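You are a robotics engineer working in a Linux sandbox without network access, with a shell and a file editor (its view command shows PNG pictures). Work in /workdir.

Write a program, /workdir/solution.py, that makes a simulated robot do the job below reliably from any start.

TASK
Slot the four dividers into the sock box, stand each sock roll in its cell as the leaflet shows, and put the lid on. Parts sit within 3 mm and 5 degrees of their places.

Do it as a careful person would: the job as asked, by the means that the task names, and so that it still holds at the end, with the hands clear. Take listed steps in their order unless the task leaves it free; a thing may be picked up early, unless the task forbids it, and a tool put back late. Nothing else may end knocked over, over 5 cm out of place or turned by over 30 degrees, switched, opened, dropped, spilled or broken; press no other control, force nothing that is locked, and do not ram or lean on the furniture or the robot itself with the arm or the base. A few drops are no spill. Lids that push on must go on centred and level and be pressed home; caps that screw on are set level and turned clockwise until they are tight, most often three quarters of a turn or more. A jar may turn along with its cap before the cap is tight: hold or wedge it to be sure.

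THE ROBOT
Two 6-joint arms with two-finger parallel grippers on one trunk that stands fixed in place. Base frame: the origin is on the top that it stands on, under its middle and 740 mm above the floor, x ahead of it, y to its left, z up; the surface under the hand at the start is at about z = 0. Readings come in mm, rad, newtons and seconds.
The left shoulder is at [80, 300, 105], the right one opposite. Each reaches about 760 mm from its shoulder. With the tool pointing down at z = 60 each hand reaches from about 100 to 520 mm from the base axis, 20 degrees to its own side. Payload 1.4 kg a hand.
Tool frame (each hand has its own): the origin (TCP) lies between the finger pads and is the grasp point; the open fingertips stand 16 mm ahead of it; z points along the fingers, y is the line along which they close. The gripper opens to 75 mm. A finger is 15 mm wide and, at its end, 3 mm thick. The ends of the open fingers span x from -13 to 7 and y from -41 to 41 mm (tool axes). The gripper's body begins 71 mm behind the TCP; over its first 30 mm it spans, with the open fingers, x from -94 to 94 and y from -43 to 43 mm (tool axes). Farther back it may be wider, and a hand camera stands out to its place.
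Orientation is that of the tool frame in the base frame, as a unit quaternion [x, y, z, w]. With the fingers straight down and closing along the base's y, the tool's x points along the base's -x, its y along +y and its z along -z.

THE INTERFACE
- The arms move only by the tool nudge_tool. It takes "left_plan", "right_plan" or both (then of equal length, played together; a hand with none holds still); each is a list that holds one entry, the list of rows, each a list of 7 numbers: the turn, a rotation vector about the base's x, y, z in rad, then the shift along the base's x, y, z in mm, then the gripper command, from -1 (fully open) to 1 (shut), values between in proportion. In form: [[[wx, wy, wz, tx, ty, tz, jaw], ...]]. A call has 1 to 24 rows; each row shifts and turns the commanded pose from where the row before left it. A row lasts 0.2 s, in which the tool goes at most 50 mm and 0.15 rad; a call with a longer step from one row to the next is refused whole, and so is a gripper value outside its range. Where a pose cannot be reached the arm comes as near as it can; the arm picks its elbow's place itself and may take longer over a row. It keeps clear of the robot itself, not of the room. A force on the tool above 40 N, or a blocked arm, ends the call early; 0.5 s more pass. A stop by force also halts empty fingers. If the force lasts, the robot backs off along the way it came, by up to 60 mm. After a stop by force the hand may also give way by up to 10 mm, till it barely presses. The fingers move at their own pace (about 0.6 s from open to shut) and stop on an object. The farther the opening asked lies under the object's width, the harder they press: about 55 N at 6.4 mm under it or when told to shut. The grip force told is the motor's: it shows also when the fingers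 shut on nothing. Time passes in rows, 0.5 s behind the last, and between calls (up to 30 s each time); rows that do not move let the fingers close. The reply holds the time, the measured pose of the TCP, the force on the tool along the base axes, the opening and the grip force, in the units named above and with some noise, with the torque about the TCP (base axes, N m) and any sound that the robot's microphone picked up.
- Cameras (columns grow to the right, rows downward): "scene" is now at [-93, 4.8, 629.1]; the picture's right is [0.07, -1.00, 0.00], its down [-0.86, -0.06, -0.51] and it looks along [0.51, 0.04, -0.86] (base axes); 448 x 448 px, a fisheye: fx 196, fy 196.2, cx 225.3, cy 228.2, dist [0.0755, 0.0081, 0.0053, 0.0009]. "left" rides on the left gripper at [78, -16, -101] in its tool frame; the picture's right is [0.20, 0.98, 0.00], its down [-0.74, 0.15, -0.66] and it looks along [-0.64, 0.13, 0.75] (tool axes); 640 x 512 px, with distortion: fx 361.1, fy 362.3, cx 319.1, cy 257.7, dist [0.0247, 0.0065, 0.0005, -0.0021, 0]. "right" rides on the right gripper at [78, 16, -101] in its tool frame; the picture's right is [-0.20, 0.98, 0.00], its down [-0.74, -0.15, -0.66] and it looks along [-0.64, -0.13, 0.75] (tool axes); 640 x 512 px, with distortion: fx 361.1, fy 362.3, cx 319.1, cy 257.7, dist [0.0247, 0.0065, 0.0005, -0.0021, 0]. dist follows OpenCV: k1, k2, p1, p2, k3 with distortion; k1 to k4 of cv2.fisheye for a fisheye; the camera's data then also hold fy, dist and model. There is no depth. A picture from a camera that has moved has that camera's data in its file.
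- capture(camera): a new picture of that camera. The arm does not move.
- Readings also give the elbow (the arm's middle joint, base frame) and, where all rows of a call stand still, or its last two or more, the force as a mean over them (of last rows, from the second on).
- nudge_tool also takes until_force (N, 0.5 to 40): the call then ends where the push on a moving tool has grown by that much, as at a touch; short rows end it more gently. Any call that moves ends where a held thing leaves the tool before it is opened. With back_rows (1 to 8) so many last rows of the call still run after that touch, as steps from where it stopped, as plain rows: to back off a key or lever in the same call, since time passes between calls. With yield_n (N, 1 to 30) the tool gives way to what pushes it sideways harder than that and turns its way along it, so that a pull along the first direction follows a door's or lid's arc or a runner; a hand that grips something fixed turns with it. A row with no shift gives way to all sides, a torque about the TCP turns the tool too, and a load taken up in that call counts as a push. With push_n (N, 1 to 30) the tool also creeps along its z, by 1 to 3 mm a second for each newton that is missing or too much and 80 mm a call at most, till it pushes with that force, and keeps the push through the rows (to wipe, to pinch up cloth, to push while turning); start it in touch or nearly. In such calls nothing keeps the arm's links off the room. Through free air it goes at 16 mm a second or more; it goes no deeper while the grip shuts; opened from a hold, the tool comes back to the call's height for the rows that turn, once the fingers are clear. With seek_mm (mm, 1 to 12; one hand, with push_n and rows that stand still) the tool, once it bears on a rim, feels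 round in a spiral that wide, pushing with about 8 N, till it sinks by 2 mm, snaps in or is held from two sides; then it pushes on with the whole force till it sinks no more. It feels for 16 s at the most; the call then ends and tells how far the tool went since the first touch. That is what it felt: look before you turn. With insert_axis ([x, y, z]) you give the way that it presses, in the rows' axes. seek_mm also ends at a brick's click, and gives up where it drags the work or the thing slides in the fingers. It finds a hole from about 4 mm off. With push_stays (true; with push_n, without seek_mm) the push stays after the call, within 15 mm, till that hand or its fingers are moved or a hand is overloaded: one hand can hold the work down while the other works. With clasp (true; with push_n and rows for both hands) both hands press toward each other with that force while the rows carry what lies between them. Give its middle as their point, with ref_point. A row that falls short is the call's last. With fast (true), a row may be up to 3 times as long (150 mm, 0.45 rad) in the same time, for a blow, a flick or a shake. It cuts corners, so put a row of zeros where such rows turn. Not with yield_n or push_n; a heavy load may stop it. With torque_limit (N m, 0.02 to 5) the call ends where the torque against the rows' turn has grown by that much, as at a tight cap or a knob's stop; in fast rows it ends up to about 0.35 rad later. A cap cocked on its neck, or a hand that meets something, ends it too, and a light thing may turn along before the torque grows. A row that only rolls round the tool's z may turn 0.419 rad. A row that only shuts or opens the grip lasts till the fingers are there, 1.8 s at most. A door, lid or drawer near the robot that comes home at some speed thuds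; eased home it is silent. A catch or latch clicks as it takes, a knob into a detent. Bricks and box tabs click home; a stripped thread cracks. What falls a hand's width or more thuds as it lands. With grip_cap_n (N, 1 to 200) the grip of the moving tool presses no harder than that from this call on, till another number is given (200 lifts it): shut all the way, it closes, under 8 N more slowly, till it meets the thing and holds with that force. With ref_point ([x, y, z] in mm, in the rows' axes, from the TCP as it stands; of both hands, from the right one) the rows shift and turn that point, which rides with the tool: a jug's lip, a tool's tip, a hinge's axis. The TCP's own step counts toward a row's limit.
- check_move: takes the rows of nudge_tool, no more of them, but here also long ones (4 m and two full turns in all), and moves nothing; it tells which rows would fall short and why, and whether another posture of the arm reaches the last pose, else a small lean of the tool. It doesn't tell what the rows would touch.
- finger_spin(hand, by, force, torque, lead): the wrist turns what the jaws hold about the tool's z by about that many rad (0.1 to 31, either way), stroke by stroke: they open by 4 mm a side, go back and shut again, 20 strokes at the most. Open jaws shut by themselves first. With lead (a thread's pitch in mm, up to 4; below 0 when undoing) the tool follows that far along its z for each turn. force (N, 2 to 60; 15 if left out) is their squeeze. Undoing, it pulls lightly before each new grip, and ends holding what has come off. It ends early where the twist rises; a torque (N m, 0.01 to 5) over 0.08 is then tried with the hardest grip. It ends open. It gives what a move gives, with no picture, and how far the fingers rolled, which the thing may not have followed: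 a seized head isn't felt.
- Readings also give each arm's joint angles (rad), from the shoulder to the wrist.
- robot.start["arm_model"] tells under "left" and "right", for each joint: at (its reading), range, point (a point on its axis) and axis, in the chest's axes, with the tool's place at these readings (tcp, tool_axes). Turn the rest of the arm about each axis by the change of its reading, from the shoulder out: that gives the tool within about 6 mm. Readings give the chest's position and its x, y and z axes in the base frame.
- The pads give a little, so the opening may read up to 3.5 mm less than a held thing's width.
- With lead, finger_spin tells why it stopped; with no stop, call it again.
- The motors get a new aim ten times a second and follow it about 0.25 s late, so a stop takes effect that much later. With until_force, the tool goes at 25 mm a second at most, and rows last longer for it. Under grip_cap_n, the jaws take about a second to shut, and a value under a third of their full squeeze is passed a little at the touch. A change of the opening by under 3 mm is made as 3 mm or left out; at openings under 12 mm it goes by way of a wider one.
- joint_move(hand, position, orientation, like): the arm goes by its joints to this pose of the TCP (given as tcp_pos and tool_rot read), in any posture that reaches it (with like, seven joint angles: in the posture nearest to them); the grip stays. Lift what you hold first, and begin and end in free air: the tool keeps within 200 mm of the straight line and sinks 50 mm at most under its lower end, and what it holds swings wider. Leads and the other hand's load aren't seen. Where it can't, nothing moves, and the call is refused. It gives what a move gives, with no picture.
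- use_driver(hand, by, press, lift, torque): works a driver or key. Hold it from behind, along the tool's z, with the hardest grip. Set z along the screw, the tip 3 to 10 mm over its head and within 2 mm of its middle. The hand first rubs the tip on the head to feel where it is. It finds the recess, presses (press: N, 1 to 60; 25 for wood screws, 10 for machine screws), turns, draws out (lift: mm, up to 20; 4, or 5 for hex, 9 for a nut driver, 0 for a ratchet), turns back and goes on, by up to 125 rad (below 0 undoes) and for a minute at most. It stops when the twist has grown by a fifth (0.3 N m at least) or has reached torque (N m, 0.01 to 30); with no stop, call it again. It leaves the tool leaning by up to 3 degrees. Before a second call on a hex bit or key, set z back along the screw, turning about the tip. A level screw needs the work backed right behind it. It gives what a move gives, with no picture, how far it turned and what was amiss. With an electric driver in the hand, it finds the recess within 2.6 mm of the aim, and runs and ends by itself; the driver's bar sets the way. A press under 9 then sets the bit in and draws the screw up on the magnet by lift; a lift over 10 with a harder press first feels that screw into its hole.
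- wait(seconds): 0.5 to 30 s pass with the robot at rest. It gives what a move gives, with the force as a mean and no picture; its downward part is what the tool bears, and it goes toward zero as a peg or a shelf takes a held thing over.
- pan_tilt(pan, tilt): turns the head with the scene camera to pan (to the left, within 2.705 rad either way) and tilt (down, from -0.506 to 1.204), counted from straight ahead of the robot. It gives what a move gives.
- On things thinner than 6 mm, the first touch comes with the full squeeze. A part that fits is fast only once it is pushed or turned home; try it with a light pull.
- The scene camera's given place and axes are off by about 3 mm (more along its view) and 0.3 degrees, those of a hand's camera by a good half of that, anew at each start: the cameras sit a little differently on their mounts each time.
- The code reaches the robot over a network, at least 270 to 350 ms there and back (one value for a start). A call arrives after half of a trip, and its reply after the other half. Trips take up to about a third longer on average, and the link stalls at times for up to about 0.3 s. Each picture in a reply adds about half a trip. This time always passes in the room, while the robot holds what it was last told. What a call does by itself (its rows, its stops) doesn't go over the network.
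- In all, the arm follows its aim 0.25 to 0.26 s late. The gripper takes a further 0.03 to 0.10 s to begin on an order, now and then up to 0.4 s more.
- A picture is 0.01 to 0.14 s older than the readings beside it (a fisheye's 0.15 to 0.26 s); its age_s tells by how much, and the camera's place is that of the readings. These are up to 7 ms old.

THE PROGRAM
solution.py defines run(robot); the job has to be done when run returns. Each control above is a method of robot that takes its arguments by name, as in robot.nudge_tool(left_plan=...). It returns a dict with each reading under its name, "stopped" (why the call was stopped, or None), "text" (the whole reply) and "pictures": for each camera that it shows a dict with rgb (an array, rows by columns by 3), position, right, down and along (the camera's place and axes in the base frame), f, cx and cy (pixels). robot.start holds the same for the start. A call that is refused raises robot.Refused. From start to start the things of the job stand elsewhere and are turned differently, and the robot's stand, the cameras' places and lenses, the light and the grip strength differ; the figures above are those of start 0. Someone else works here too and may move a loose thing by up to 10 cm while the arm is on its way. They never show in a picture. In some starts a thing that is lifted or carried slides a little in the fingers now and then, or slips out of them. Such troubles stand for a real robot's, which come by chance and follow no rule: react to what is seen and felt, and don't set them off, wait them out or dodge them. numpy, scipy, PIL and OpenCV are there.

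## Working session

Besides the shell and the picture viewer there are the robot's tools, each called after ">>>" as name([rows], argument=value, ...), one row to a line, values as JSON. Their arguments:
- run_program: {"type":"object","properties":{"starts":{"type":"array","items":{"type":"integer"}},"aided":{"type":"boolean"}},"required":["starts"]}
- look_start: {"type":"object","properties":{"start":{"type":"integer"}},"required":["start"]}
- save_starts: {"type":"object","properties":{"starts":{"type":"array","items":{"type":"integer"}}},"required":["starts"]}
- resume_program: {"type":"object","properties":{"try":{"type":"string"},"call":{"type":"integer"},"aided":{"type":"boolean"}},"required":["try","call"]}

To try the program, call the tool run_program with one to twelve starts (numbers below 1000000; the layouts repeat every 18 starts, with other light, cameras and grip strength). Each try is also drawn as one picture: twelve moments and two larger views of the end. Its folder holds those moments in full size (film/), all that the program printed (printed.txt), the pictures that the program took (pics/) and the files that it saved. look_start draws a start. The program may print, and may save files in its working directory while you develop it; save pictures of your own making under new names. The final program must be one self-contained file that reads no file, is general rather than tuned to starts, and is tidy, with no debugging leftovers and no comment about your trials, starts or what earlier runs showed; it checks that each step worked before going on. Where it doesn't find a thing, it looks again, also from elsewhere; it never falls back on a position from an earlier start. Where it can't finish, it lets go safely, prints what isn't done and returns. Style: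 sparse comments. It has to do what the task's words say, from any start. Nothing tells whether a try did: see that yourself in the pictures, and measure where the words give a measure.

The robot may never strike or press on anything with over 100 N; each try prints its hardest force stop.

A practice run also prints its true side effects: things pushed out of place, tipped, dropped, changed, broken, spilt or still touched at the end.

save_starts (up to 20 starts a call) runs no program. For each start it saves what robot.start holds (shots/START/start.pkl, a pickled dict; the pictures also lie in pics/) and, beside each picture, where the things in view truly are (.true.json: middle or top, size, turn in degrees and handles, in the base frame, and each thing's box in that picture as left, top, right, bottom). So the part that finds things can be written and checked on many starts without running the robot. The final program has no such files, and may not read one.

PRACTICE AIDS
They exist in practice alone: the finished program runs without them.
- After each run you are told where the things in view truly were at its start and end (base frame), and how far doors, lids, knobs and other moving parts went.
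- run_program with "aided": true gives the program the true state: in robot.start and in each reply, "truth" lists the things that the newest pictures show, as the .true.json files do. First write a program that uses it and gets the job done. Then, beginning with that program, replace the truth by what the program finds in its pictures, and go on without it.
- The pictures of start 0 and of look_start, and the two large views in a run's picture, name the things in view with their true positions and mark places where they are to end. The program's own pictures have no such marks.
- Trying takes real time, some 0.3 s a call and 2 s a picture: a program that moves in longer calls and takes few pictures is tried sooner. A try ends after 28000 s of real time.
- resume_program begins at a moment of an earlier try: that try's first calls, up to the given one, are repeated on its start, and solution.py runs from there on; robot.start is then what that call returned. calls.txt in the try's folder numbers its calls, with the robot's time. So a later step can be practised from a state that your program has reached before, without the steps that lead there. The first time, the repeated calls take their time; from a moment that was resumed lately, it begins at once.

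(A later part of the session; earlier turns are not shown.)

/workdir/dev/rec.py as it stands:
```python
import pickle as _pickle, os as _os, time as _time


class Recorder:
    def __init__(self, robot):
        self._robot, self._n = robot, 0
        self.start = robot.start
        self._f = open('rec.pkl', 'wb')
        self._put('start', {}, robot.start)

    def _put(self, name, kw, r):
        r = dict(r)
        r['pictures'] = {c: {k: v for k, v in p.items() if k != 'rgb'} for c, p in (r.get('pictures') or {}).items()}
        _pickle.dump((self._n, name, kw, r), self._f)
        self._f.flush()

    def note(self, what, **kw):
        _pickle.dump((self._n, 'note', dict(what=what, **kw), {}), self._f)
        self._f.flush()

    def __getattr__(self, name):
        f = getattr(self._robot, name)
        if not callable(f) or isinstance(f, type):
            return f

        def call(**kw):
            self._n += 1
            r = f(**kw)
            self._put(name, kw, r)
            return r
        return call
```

```bash
cd /workdir && ls && wc -l src/*.py dev/*.py && cat mk.sh && cat src/a_geom.py src/b_arm.py
```

```text
__pycache__
dev
mk.sh
pics
runs
shots
solution.py
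src
start0
   165 src/a_geom.py
   285 src/b_arm.py
   148 src/c_view.py
   255 src/d_find.py
    60 src/e_things.py
   414 src/f_job.py
    37 dev/basic.py
    50 dev/cam.py
    85 dev/dbg.py
     7 dev/env.py
    22 dev/ex1.py
    26 dev/ex2.py
    27 dev/ex3.py
    22 dev/ex4.py
    34 dev/ex5.py
   105 dev/fake.py
   128 dev/fit.py
    62 dev/kin.py
    61 dev/lib.py
    22 dev/load.py
    14 dev/mont.py
    29 dev/off.py
    10 dev/plot.py
    17 dev/r1.py
    12 dev/reach.py
    31 dev/rec.py
    17 dev/replay.py
    20 dev/t1.py
    49 dev/t10.py
    20 dev/t11.py
    38 dev/t12.py
    20 dev/t13.py
    33 dev/t14.py
    16 dev/t14b.py
    37 dev/t14c.py
     9 dev/t15.py
    10 dev/t16.py
    22 dev/t17.py
    18 dev/t18.py
    14 dev/t18r.py
    11 dev/t19.py
    16 dev/t2.py
    21 dev/t20.py
    11 dev/t21.py
    14 dev/t22.py
    11 dev/t23.py
    11 dev/t24.py
     9 dev/t25.py
    19 dev/t26.py
    15 dev/t27.py
    27 dev/t3.py
    14 dev/t30.py
    21 dev/t31.py
     9 dev/t32.py
    18 dev/t33.py
     5 dev/t34.py
     5 dev/t35.py
     8 dev/t4.py
    13 dev/t5.py
    16 dev/t6.py
    31 dev/t7.py
    31 dev/t8.py
    17 dev/t9.py
    27 dev/x1.py
    80 dev/x2.py
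    24 dev/x3.py
    15 dev/zoom.py
  2950 total
#!/bin/bash
cd /workdir; cat src/[a-y]_*.py dev/rec.py dev/dbg.py "$@" > solution.py; python3 -m py_compile solution.py
"""Assembles the sock organiser: dividers, sock rolls, lid. Lengths are in mm, angles in rad."""
import cv2
import numpy as np
from scipy.ndimage import map_coordinates, maximum_filter, uniform_filter1d
from scipy.optimize import linear_sum_assignment
from scipy.signal import fftconvolve
from scipy.spatial.transform import Rotation as Rot

DEG = np.pi / 180
X, Y, Z = np.eye(3)
DOWN = np.diag([-1.0, 1.0, -1.0])

# The product's measures. The box's x runs from its label to its back, a divider's x along it.
BOX, WALL, RIM, FLOOR = np.array([116.0, 137.0]), 7.0, 80.0, 6.5
PITCH = np.array([74.0, 88.0])
LENGTH, THICK, TALL, CHAMFER = {'long': 258.0, 'short': 216.0}, {'long': 4.0, 'short': 3.5}, 48.0, 3.0
ROLL_R, ROLL_H, GROOVE, SPIRAL = 24.0, 64.0, 62.0, 8.4
LID_BAR, LID_TOP, LID_PLUG, KNOB_R, KNOB_TOP = 19.0, 11.0, 5.0, 14.0, 35.0
SHEET, SHEET_LEAN, PANEL = np.array([420.0, 297.0]), 28.5 * DEG, np.array([0, -151.3, 64.5])


class Trouble(Exception):
    """A step did not work out."""


# ---------------------------------------------------------------- geometry

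def unit(v):
    v = np.asarray(v, float)
    return v / (np.linalg.norm(v, axis=-1, keepdims=True) + 1e-12)


def rot(v):
    return Rot.from_rotvec(v).as_matrix()


def rotvec(R):
    return Rot.from_matrix(R).as_rotvec()


def frame(p=(0, 0, 0), R=None):
    T = np.eye(4)
    T[:3, 3] = p
    if R is not None:
        T[:3, :3] = R
    return T


def upright(p, yaw=0.0):
    return frame(p, rot(Z * yaw))


def yaw_of(T):
    return np.arctan2(T[1, 0], T[0, 0])


def wrap(a, period=2 * np.pi):
    return (a + period / 2) % period - period / 2


def inv(T):
    return frame(-T[:3, :3].T @ T[:3, 3], T[:3, :3].T)


def apply(T, P):
    return np.asarray(P, float) @ T[:3, :3].T + T[:3, 3]


def shifted(T, d):
    return frame(T[:3, 3] + d, T[:3, :3])


def twist(d):
    return frame(d[3:], rot(d[:3]))


def untwist(T):
    return np.r_[rotvec(T[:3, :3]), T[:3, 3]]


def adjoint(T):
    """Carries a twist from the frame T into the frame in which T is given."""
    A = np.kron(np.eye(2), T[:3, :3])
    A[3:, :3] = np.cross(T[:3, 3], T[:3, :3].T).T
    return A


def spread(turn, shift):
    """Covariance of a twist, from deviations in degrees and mm."""
    return np.diag(np.r_[np.ones(3) * turn * DEG, np.ones(3) * shift] ** 2)


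def tool_at(p, yaw, lean=0.0):
    """Fingers down with the camera looking along yaw; lean tips them that way."""
    return frame(p, rot(Z * yaw) @ rot(-Y * lean) @ DOWN)


def grid(*axes):
    return np.stack(np.meshgrid(*axes, indexing='ij'), -1).reshape(-1, len(axes)).astype(float)


def ring(radius, z, n=16):
    a = np.arange(n) * 2 * np.pi / n
    return np.c_[radius * np.cos(a), radius * np.sin(a), np.full(n, z)]


class Kinematics:
    JOINTS = [0, 1, 3, 4, 5, 6]

    def __init__(self, model, chest):
        self.home = np.array(model['at'])[self.JOINTS]
        self.low, self.high = np.array(model['range'])[self.JOINTS].T
        self.point = np.array(model['point'])[self.JOINTS] + chest
        self.axis = unit(np.array(model['axis'])[self.JOINTS])
        self.tool = frame(model['tcp'] + chest, Rot.from_matrix(np.array(model['tool_axes']).T).as_matrix())
        self.base = self.point[0] * [1, 1, 0]
        self.cross = np.array([np.cross(a, np.eye(3)).T for a in self.axis])

    def chain(self, q):
        """Tool frames, joint points and joint axes for rows of joint angles."""
        d = np.atleast_2d(q) - self.home
        T = np.tile(np.eye(4), (len(d), 1, 1))
        points, axes = [], []
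        for j, K in enumerate(self.cross):
            points.append(T[:, :3, :3] @ self.point[j] + T[:, :3, 3])
            axes.append(T[:, :3, :3] @ self.axis[j])
            step = np.tile(np.eye(4), (len(d), 1, 1))
            step[:, :3, :3] += np.sin(d[:, j, None, None]) * K + (1 - np.cos(d[:, j, None, None])) * (K @ K)
            step[:, :3, 3] = self.point[j] - step[:, :3, :3] @ self.point[j]
            T = T @ step
        return T @ self.tool, np.stack(points, 1), np.stack(axes, 1)

    def pose(self, q):
        return self.chain(q)[0][0]

    def jacobian(self, q):
        """Twist of the tool in its own frame for each joint."""
        T, P, A = (a[0] for a in self.chain(q))
        return np.c_[A @ T[:3, :3], np.cross(A, T[:3, 3] - P) @ T[:3, :3]].T

    def solve(self, goals):
        """Joint angles for each tool frame; NaN where there are none."""
        goals = np.asarray(goals).reshape(-1, 4, 4)
        wrist = goals[:, :3, :3] @ apply(inv(self.tool), self.point[5]) + goals[:, :3, 3] - self.base
        ahead = self.tool[:3, 3] - self.base
        q = np.tile(self.home, (len(goals), 1))
        q[:, 0] += self.axis[0, 2] * (np.arctan2(wrist[:, 1], wrist[:, 0]) - np.arctan2(ahead[1], ahead[0]))
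        T, _, A = self.chain(q)
        q[:, 5] += np.arctan2((np.cross(T[:, :3, 1], goals[:, :3, 1]) * A[:, 5]).sum(1), (T[:, :3, 1] * goals[:, :3, 1]).sum(1))
        for _ in range(25):
            T, P, A = self.chain(q)
            e = np.c_[rotvec(goals[:, :3, :3] @ T[:, :3, :3].transpose(0, 2, 1)), (goals - T)[:, :3, 3] / 200]
            if np.abs(e).max() < 2e-5:
                break
            J = np.concatenate([A, np.cross(A, T[:, None, :3, 3] - P) / 200], 2)
            dq = np.linalg.solve(J @ J.transpose(0, 2, 1) + 1e-3 * np.eye(6), J @ e[..., None])[..., 0]
            q += dq * np.minimum(1, 0.4 / (np.abs(dq).max(1, keepdims=True) + 1e-9))
        q[:, 5] = wrap(q[:, 5])
        q[np.abs(e).max(1) > 1e-3] = np.nan
        return q

    def margin(self, q):
        """Least angle to a joint's end or to the stretched elbow."""
        m = np.minimum(q - self.low - [0, 0, 0.3, 0, 0, 0], self.high - q).min(-1)
        return np.where(np.isnan(m), -9.0, m)


# ---------------------------------------------------------------- arms

LINK = 45.0


class Solid:
    """A block about the frame T, widened by a radius."""

    def __init__(self, T, half, radius=0.0):
        self.T, self.back, self.half, self.radius = T, inv(T), np.array(half, float), radius

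    def hull(self):
        P = grid(*[[-1, 0, 1]] * 3) * self.half
        return apply(self.T, (P[:, None] + ring(self.radius, 0, 8)).reshape(-1, 3))

    def gap(self, P):
        d = np.abs(apply(self.back, P)) - self.half
        a, b, c = np.moveaxis(d, -1, 0)
        flat = np.hypot(np.maximum(a, 0), np.maximum(b, 0)) + np.minimum(np.maximum(a, b), 0) - self.radius
        return np.hypot(np.maximum(flat, 0), np.maximum(c, 0)) + np.minimum(np.maximum(flat, c), 0)


def block(T, half, height, radius=0.0):
    return Solid(T @ frame(Z * height / 2), [*half, height / 2], radius)


def post(p, radius, height):
    return block(frame([p[0], p[1], 0]), [0, 0], height, radius)


MAST = [Solid(frame([-83, 0, 305], rot(-Y * 0.32)), [17, 15, 270]), block(frame(), [36, 36], 70), post([0, 0], 52, 40)]


def link_points(P):
    """Points along the links, from the wrist to the shoulder."""
    return np.stack([P[:, 5], P[:, 4]] + [P[:, j] + s * (P[:, j - 1] - P[:, j]) for j in (3, 2) for s in np.arange(5) / 5] + [P[:, 1]], 1)


def hand_hulls(width):
    """Convex parts of the hand that its camera sees, in the tool frame."""
    tip = [[9, 0, 17], [9, 3, 17], [-5, 0, 17], [-5, 3, 17]]
    knee = [[9, 0, -13], [9, 8, -13], [-26, 0, -10], [-26, 8, -13]]
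    root = [[10, 28, -52], [10, 28, -72], [10, 0, -72], [-62, 0, -62], [-62, 28, -62]]
    parts = [(np.array(P) + [0, width / 2, 0]) * [1, s, 1] for s in (1, -1) for P in (tip + knee, knee + root)]
    return parts + [grid([-60, 10], np.array([-38, 28]) + width / 2, [-63, -75]), grid([-90, 8], [-46, 46], [-70, -85])]


def hand_balls(width, side):
    """Rows of x, y, z and radius that fill the hand, in the tool frame."""
    finger = np.array([[6.5, 1.5, 14.5, 1.5], [-2.5, 1.5, 14.5, 1.5], [5.5, 2.5, 2, 2.5], [-11, 2.5, 2, 2.5], [4, 3.8, -12, 3.8],
                       [-9, 3.8, -12, 3.8], [-22, 3.8, -12, 3.8], [1, 7, -26, 7], [-15, 7, -26, 7], [-30, 7, -28, 7],
                       [-2, 12, -45, 12], [-22, 12, -45, 12], [-42, 12, -48, 12], [-4, 14, -62, 14], [-48, 14, -62, 14]])
    finger[:, 1] += width / 2
    body = np.c_[grid([-78, -52, -26, 0], [-30, 0, 30], [-86]), np.full(12, 17)]
    return np.r_[finger, finger * [1, -1, 1, 1], body, [[78, -16 * side, -101, 22], [45, -10 * side, -112, 16]]]


class Arm:
    # How far off may be: the joints' zeros, the tool's frame, the arm's foot, and each joint by its play.
    ERRORS = np.r_[np.array([0.5, 0.2, 0.5, 2, 2, 2, 0.3, 0.3, 0.3]) * DEG, 2, 2, 2, np.array([0.3, 1, 0.1]) * DEG, 7, 7, 2,
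                   np.array([0.13, 0.13, 0.08, 0.16, 0.2, 0.1]) * DEG]
    SAG = 0.0019 * DEG  # of the shoulder, for each mm that the wrist stands out

    def __init__(self, robot, name, chest):
        self.robot, self.name, self.side = robot, name, 1 if name == 'left' else -1
        self.kin = Kinematics(robot.start['arm_model'][name], chest)
        self.read(robot.start)
        self.aim, self.sent, self.opening, self.adrift, self.calibrated = self.q, self.kin.pose(self.q), 75.0, False, False
        self.held, self.hold = None, None  # the thing in the fingers, and its frame in the tool's
        self.lag = np.array([[-2, -2, -4, -6, -7, -9], [2, 4, 2, 8, 7, 9]]) / 1000
        self.mount = inv(self.told) @ View(robot.start['pictures'][name]).T
        self.bias, self.doubt, self.seen_at = np.zeros(24), np.diag(self.ERRORS ** 2), self.q
        self.raised = self.kin.solve([tool_at(self.kin.base + [r, 0, z], 0, lean * DEG) for r, z, lean in
                                      ((270, 195, 15), (350, 215, 28), (200, 190, 10), (300, 260, 40), (430, 230, 40))])

    def read(self, reply):
        """Takes the readings; the tool's pose is told more finely than the joints."""
        name = self.name
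        q = np.array(reply[name + '_joint angles'])[Kinematics.JOINTS]
        self.told = frame(reply[name + '_tcp_pos'], Rot.from_quat(reply[name + '_tool_rot']).as_matrix())
        weight = np.array([1000, 1000, 1000, 8, 8, 8])
        J = self.kin.jacobian(q) * weight[:, None]
        self.q = q + np.linalg.solve(J.T @ J + 800 ** 2 * np.eye(6), J.T @ (weight * untwist(inv(self.kin.pose(q)) @ self.told)))
        self.reply, self.width, self.force = reply, reply[name + '_width'], np.array(reply[name + '_wrist_force'])

    def offset(self, q):
        wrist = self.kin.chain(np.nan_to_num(q))[1][:, 5] - self.kin.base
        return self.bias[:6] + self.bias[18:] + np.outer(self.SAG * np.hypot(wrist[:, 0], wrist[:, 1]), np.eye(6)[1])

    def foot(self):
        return frame(self.kin.base) @ twist(self.bias[12:18]) @ frame(-self.kin.base)

    def chain(self, q):
        """True tool frames and joint points, as far as the camera has shown them."""
        T, P, _ = self.kin.chain(q + self.offset(q))
        return self.foot() @ T @ twist(self.bias[6:12]), apply(self.foot(), P)

    def pose(self, q=None):
        return self.chain(self.q if q is None else q)[0][0]

    def solve(self, goals):
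        q = self.kin.solve(inv(self.foot()) @ np.asarray(goals) @ inv(twist(self.bias[6:12])))
        return q - self.offset(q - self.offset(q))

    def effect(self):
        """Twist of the camera for each error."""
        J = self.kin.jacobian(self.q)
        return adjoint(inv(self.mount)) @ np.c_[J, np.eye(6), adjoint(inv(self.pose()) @ frame(self.kin.base)), J]

    def camera(self):
        """The camera's frame and its covariance; the joints' play is known only near where it was last seen."""
        keep = np.r_[np.ones(18), np.full(6, np.exp(-np.linalg.norm(self.q - self.seen_at) / 0.5 - 0.05))]
        self.bias, self.seen_at = self.bias * keep, self.q
        self.doubt = self.doubt * np.outer(keep, keep) + np.diag((1 - keep ** 2) * self.ERRORS ** 2)
        return self.pose() @ self.mount, self.effect() @ self.doubt @ self.effect().T

    def learn(self, error, C):
        """Takes in by what twist the camera was seen to be off."""
        H = self.effect()
        gain = self.doubt @ H.T @ np.linalg.inv(H @ self.doubt @ H.T + C)
        self.bias = self.bias + gain @ error
        self.doubt = self.doubt - gain @ H @ self.doubt

    def centre(self, y):
        """Moves the tool's frame sideways to where the pads were seen to meet."""
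        self.bias[10] += y
        self.mount, self.hold = shifted(self.mount, -Y * y), shifted(self.hold, -Y * y)

    def gaps(self, q, solids, width=None):
        """For rows of joint angles: the least gap of arm and load to itself or the solids, and the height of hand and load."""
        T, P = self.chain(np.nan_to_num(q))
        balls = hand_balls(self.opening if width is None else width, self.side)
        if self.held:
            balls = np.r_[balls, np.c_[apply(self.hold, self.held.balls[:, :3]), self.held.balls[:, 3]]]
        hand = np.einsum('nij,kj->nki', T[:, :3, :3], balls[:, :3]) + T[:, None, :3, 3]
        links = link_points(P)
        points, radii = np.concatenate([hand, links], 1), np.r_[balls[:, 3], np.full(links.shape[1], LINK)]
        own = np.linalg.norm(hand[:, :, None] - links[:, None, -5:], axis=3).min(2) - LINK
        gap = np.minimum(links[..., 2].min(1) - LINK, (np.minimum(own, post(self.kin.base, 55, 130).gap(hand)) - balls[:, 3]).min(1))
        for solid in solids:
            gap = np.minimum(gap, (solid.gap(points) - radii).min(1))
        return np.c_[gap, (hand[..., 2] - balls[:, 3]).min(1)]

    def body(self):
        """The arm as solids."""
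        T, P = self.chain(self.q)
        links = [Solid(frame(p), [0, 0, LINK], LINK) for p in link_points(P)[0]]
        return links + [Solid(T[0] @ frame([0, 0, -55]), [100, 60, 75]), post(self.kin.base, 55, 130),
                        block(frame(self.kin.base - Y * 50 * self.side), [38, 54], 8)]

    def send(self, aims):
        """Plays a row for each of the aimed joint angles. The robot rounds rows, so what is cut off goes into the next."""
        rows = []
        for T in self.kin.chain(aims)[0]:
            turn, shift = rotvec(T[:3, :3] @ self.sent[:3, :3].T).round(4), (T - self.sent)[:3, 3].round(1)
            self.sent = frame(self.sent[:3, 3] + shift, rot(turn) @ self.sent[:3, :3])
            rows.append([*turn.tolist(), *shift.tolist(), float(1 - self.opening / 37.5)])
        self.aim = aims[-1]
        for i in range(0, len(rows), 24):
            self.read(self.robot.nudge_tool(**{self.name + '_plan': [rows[i:i + 24]]}))
            if self.reply['stopped'] or 'out of reach' in self.reply['text']:
                self.aim, self.sent, self.adrift = self.q, self.kin.pose(self.q), True
                raise Trouble(f"{self.name} arm stopped: {self.reply['stopped'] or 'out of reach'}")

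    def steps(self, a, b, pace):
        """Joint angles from a to b, so close that the tool goes about pace mm from one to the next."""
        T = self.kin.chain(np.linspace(a, b, 9))[0]
        way = np.linalg.norm(np.diff(T[:, :3, 3], axis=0), axis=1).max()
        turn = np.linalg.norm(rotvec(T[1:, :3, :3] @ T[:-1, :3, :3].transpose(0, 2, 1)), axis=1).max()
        return np.linspace(a, b, 1 + max(1, int(np.ceil(8 * max(way, 310 * turn) / pace))))[1:]

    def follow(self, path, pace=40.0, learn=0.2):
        """Follows joint angles, aiming past each by what friction holds the joint back."""
        aims, at, way = [self.aim], self.q, np.zeros(6)
        for q in path:
            go = np.abs(q - at) > 0.0007
            way = np.where(go, np.sign(q - at), way)
            aims += list(self.steps(aims[-1], np.where(go, q - np.where(way > 0, *self.lag), aims[-1]), pace))
            at = np.where(go, q, at)
        ease = [aims[-1] + (aims[-2] - aims[-1]) * s for s in (0.4, 0.1, 0, 0)]
        self.send(aims[1:-1] + ease)
        miss = np.clip(self.q - self.aim - np.where(way > 0, *self.lag), -0.006, 0.006) * (way != 0)
        self.lag += learn * miss * np.array([np.where(way > 0, 1, 0.3), np.where(way > 0, 0.3, 1)])

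    def glide(self, goal, pace=15.0, learn=0.2):
        """Goes straight to a pose."""
        T = self.pose()
        d = untwist(inv(T) @ goal)
        n = int(max(np.linalg.norm(d[3:]), 310 * np.linalg.norm(d[:3])) / pace * 1.1) + 1
        path = self.solve([T @ twist(d * (k + 1) / n) for k in range(n)])
        if self.kin.margin(path).min() < -0.01:
            raise Trouble(f'{self.name} arm cannot reach')
        self.follow(path, min(2 * pace + 6, 42), learn)

    def sink(self, goal, heights, give, learn=0.0):
        """Goes down to a pose by steps, till something holds it back by more than give; returns the height that is left."""
        for height in heights:
            self.glide(shifted(goal, Z * height), 3, learn)
            left = (self.pose() - goal)[2, 3]
            if left > height + give:
                break
        return left

    def settle(self, goal, point=(0, 0, 0), near=0.7, turn=0.006, tries=5):
        """Creeps to a pose; the big joints make up, at the point, for steps that are too fine for the wrist."""
        for _ in range(tries):
            e = untwist(inv(self.pose()) @ goal)
            off = e[3:] + np.cross(e[:3], point)
            if np.linalg.norm(off) < near and np.linalg.norm(e[:3]) < turn:
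                break
            J = self.kin.jacobian(self.q)
            dq = np.linalg.solve(J, e)
            dq[3:] *= np.abs(dq[3:]) > 0.6 * turn
            J = J[3:] + np.cross(J[:3].T, point).T
            dq[:3] = np.linalg.solve(J[:, :3], off - J[:, 3:] @ dq[3:])
            self.follow([self.q + np.clip(dq, -0.1, 0.1)], 8, 0.4)

    def way_up(self, T, height, back=0.0):
        """Joint angles that rise from a pose; they tip the tool and draw it in no more than the reach asks for."""
        radial = (T[:3, 3] - self.kin.base) * [1, 1, 0]
        out, behind, draw = unit(radial), unit(np.cross(Z, T[:3, 1])), np.clip(0.75 * (np.linalg.norm(radial) - 250), -75, 150)
        for tip in sorted(np.arange(-21, 31, 3) * DEG, key=abs):
            q = self.solve([frame(T[:3, 3] + Z * height * s + (behind * back - out * tip * draw) * s ** 2,
                                  rot(np.cross(out, Z) * tip * s ** 2) @ T[:3, :3]) for s in np.linspace(0, 1, 7)])
            if self.kin.margin(q).min() > 0.02:
                return q
        raise Trouble(f'{self.name} arm cannot reach')

    def travel(self, goal, solids, room=15.0):
        """Goes to joint angles above the rolls, by way of raised poses where the straight way is blocked."""
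        if self.adrift:
            self.read(self.robot.joint_move(hand=self.name, position=self.reply[self.name + '_tcp_pos'],
                                            orientation=self.reply[self.name + '_tool_rot']))
            self.aim, self.sent, self.adrift = self.q, self.kin.pose(self.q), False
        start, known = self.q, {}
        ends = self.gaps([start, goal], solids) - 2

        def free(a, b):
            if (key := (a.tobytes(), b.tobytes())) not in known:
                q = self.steps(a, b, 10)
                k = np.arange(len(q))[:, None]
                need = np.minimum(ends[0] + 1.5 * k + 999 * (a is not start), ends[1] + 1.5 * k[::-1] + 999 * (b is not goal))
                known[key] = (self.gaps(q, solids) >= np.minimum(need, [room, room + ROLL_H])).all()
            return known[key]

        def vias(raised, *ends):
            return [np.r_[a[0], raised[1:5], b[5]] for a, b in ends]

        middle, ways = (start + goal) / 2, [[]]
        for q in self.raised:
            ways += [vias(q, (a, a)) for a in (middle, start, goal)]
            ways += [vias(q, (start, start), (goal, goal)), vias(q, (start, start), (start, goal), (goal, goal)),
                     vias(q, (start, start), (goal, start), (goal, goal)), vias(q, (start, start), (start, 0 * q), (goal, 0 * q), (goal, goal))]
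            ways += [vias(q, (start, start)) + vias(p, (goal, goal)) for p in self.raised]
        for way in sorted(([start, *w, goal] for w in ways), key=lambda w: np.linalg.norm(np.diff(w, axis=0), axis=1).sum()):
            if all(free(a, b) for a, b in zip(way, way[1:])):
                return self.follow(way[1:])
        raise Trouble(f'no free way for the {self.name} arm')

    def grip(self, opening):
        """The fingers shake the arm toward its aim, so the aim is first brought to where it stands."""
        self.send([self.q - self.lag.mean(0)] * 2)
        self.opening = opening
        self.send([self.aim] * 3)

    def look(self, picture, table):
        view = View(picture, table)
        view.T, view.C = self.camera()
        for P in hand_hulls(self.width):
            view.hide(apply(inv(self.mount), P), 6)
        return view

    def fix(self, view, model, T):
        """Corrects the arm's pose and the view's by a thing that stands at T."""
        A = adjoint(inv(view.T) @ T)
        back = np.linalg.inv(A)
        fit = Fit(view, model, T, back @ view.C @ back.T + spread(0.15, 0.7), 50 if view.C[2, 2] > DEG ** 2 / 4 else 25)
        if fit.hits >= 25 and fit.share > 0.4 and fit.strain < 45:
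            C = np.linalg.inv(fit.H + np.linalg.inv(spread(30, 300)))
            self.learn(-A @ C @ fit.pull, A @ (C + spread(0.05, 0.2)) @ A.T)
            view.T, view.C = self.pose() @ self.mount, self.effect() @ self.doubt @ self.effect().T
            fit.good = True
        return fit
```

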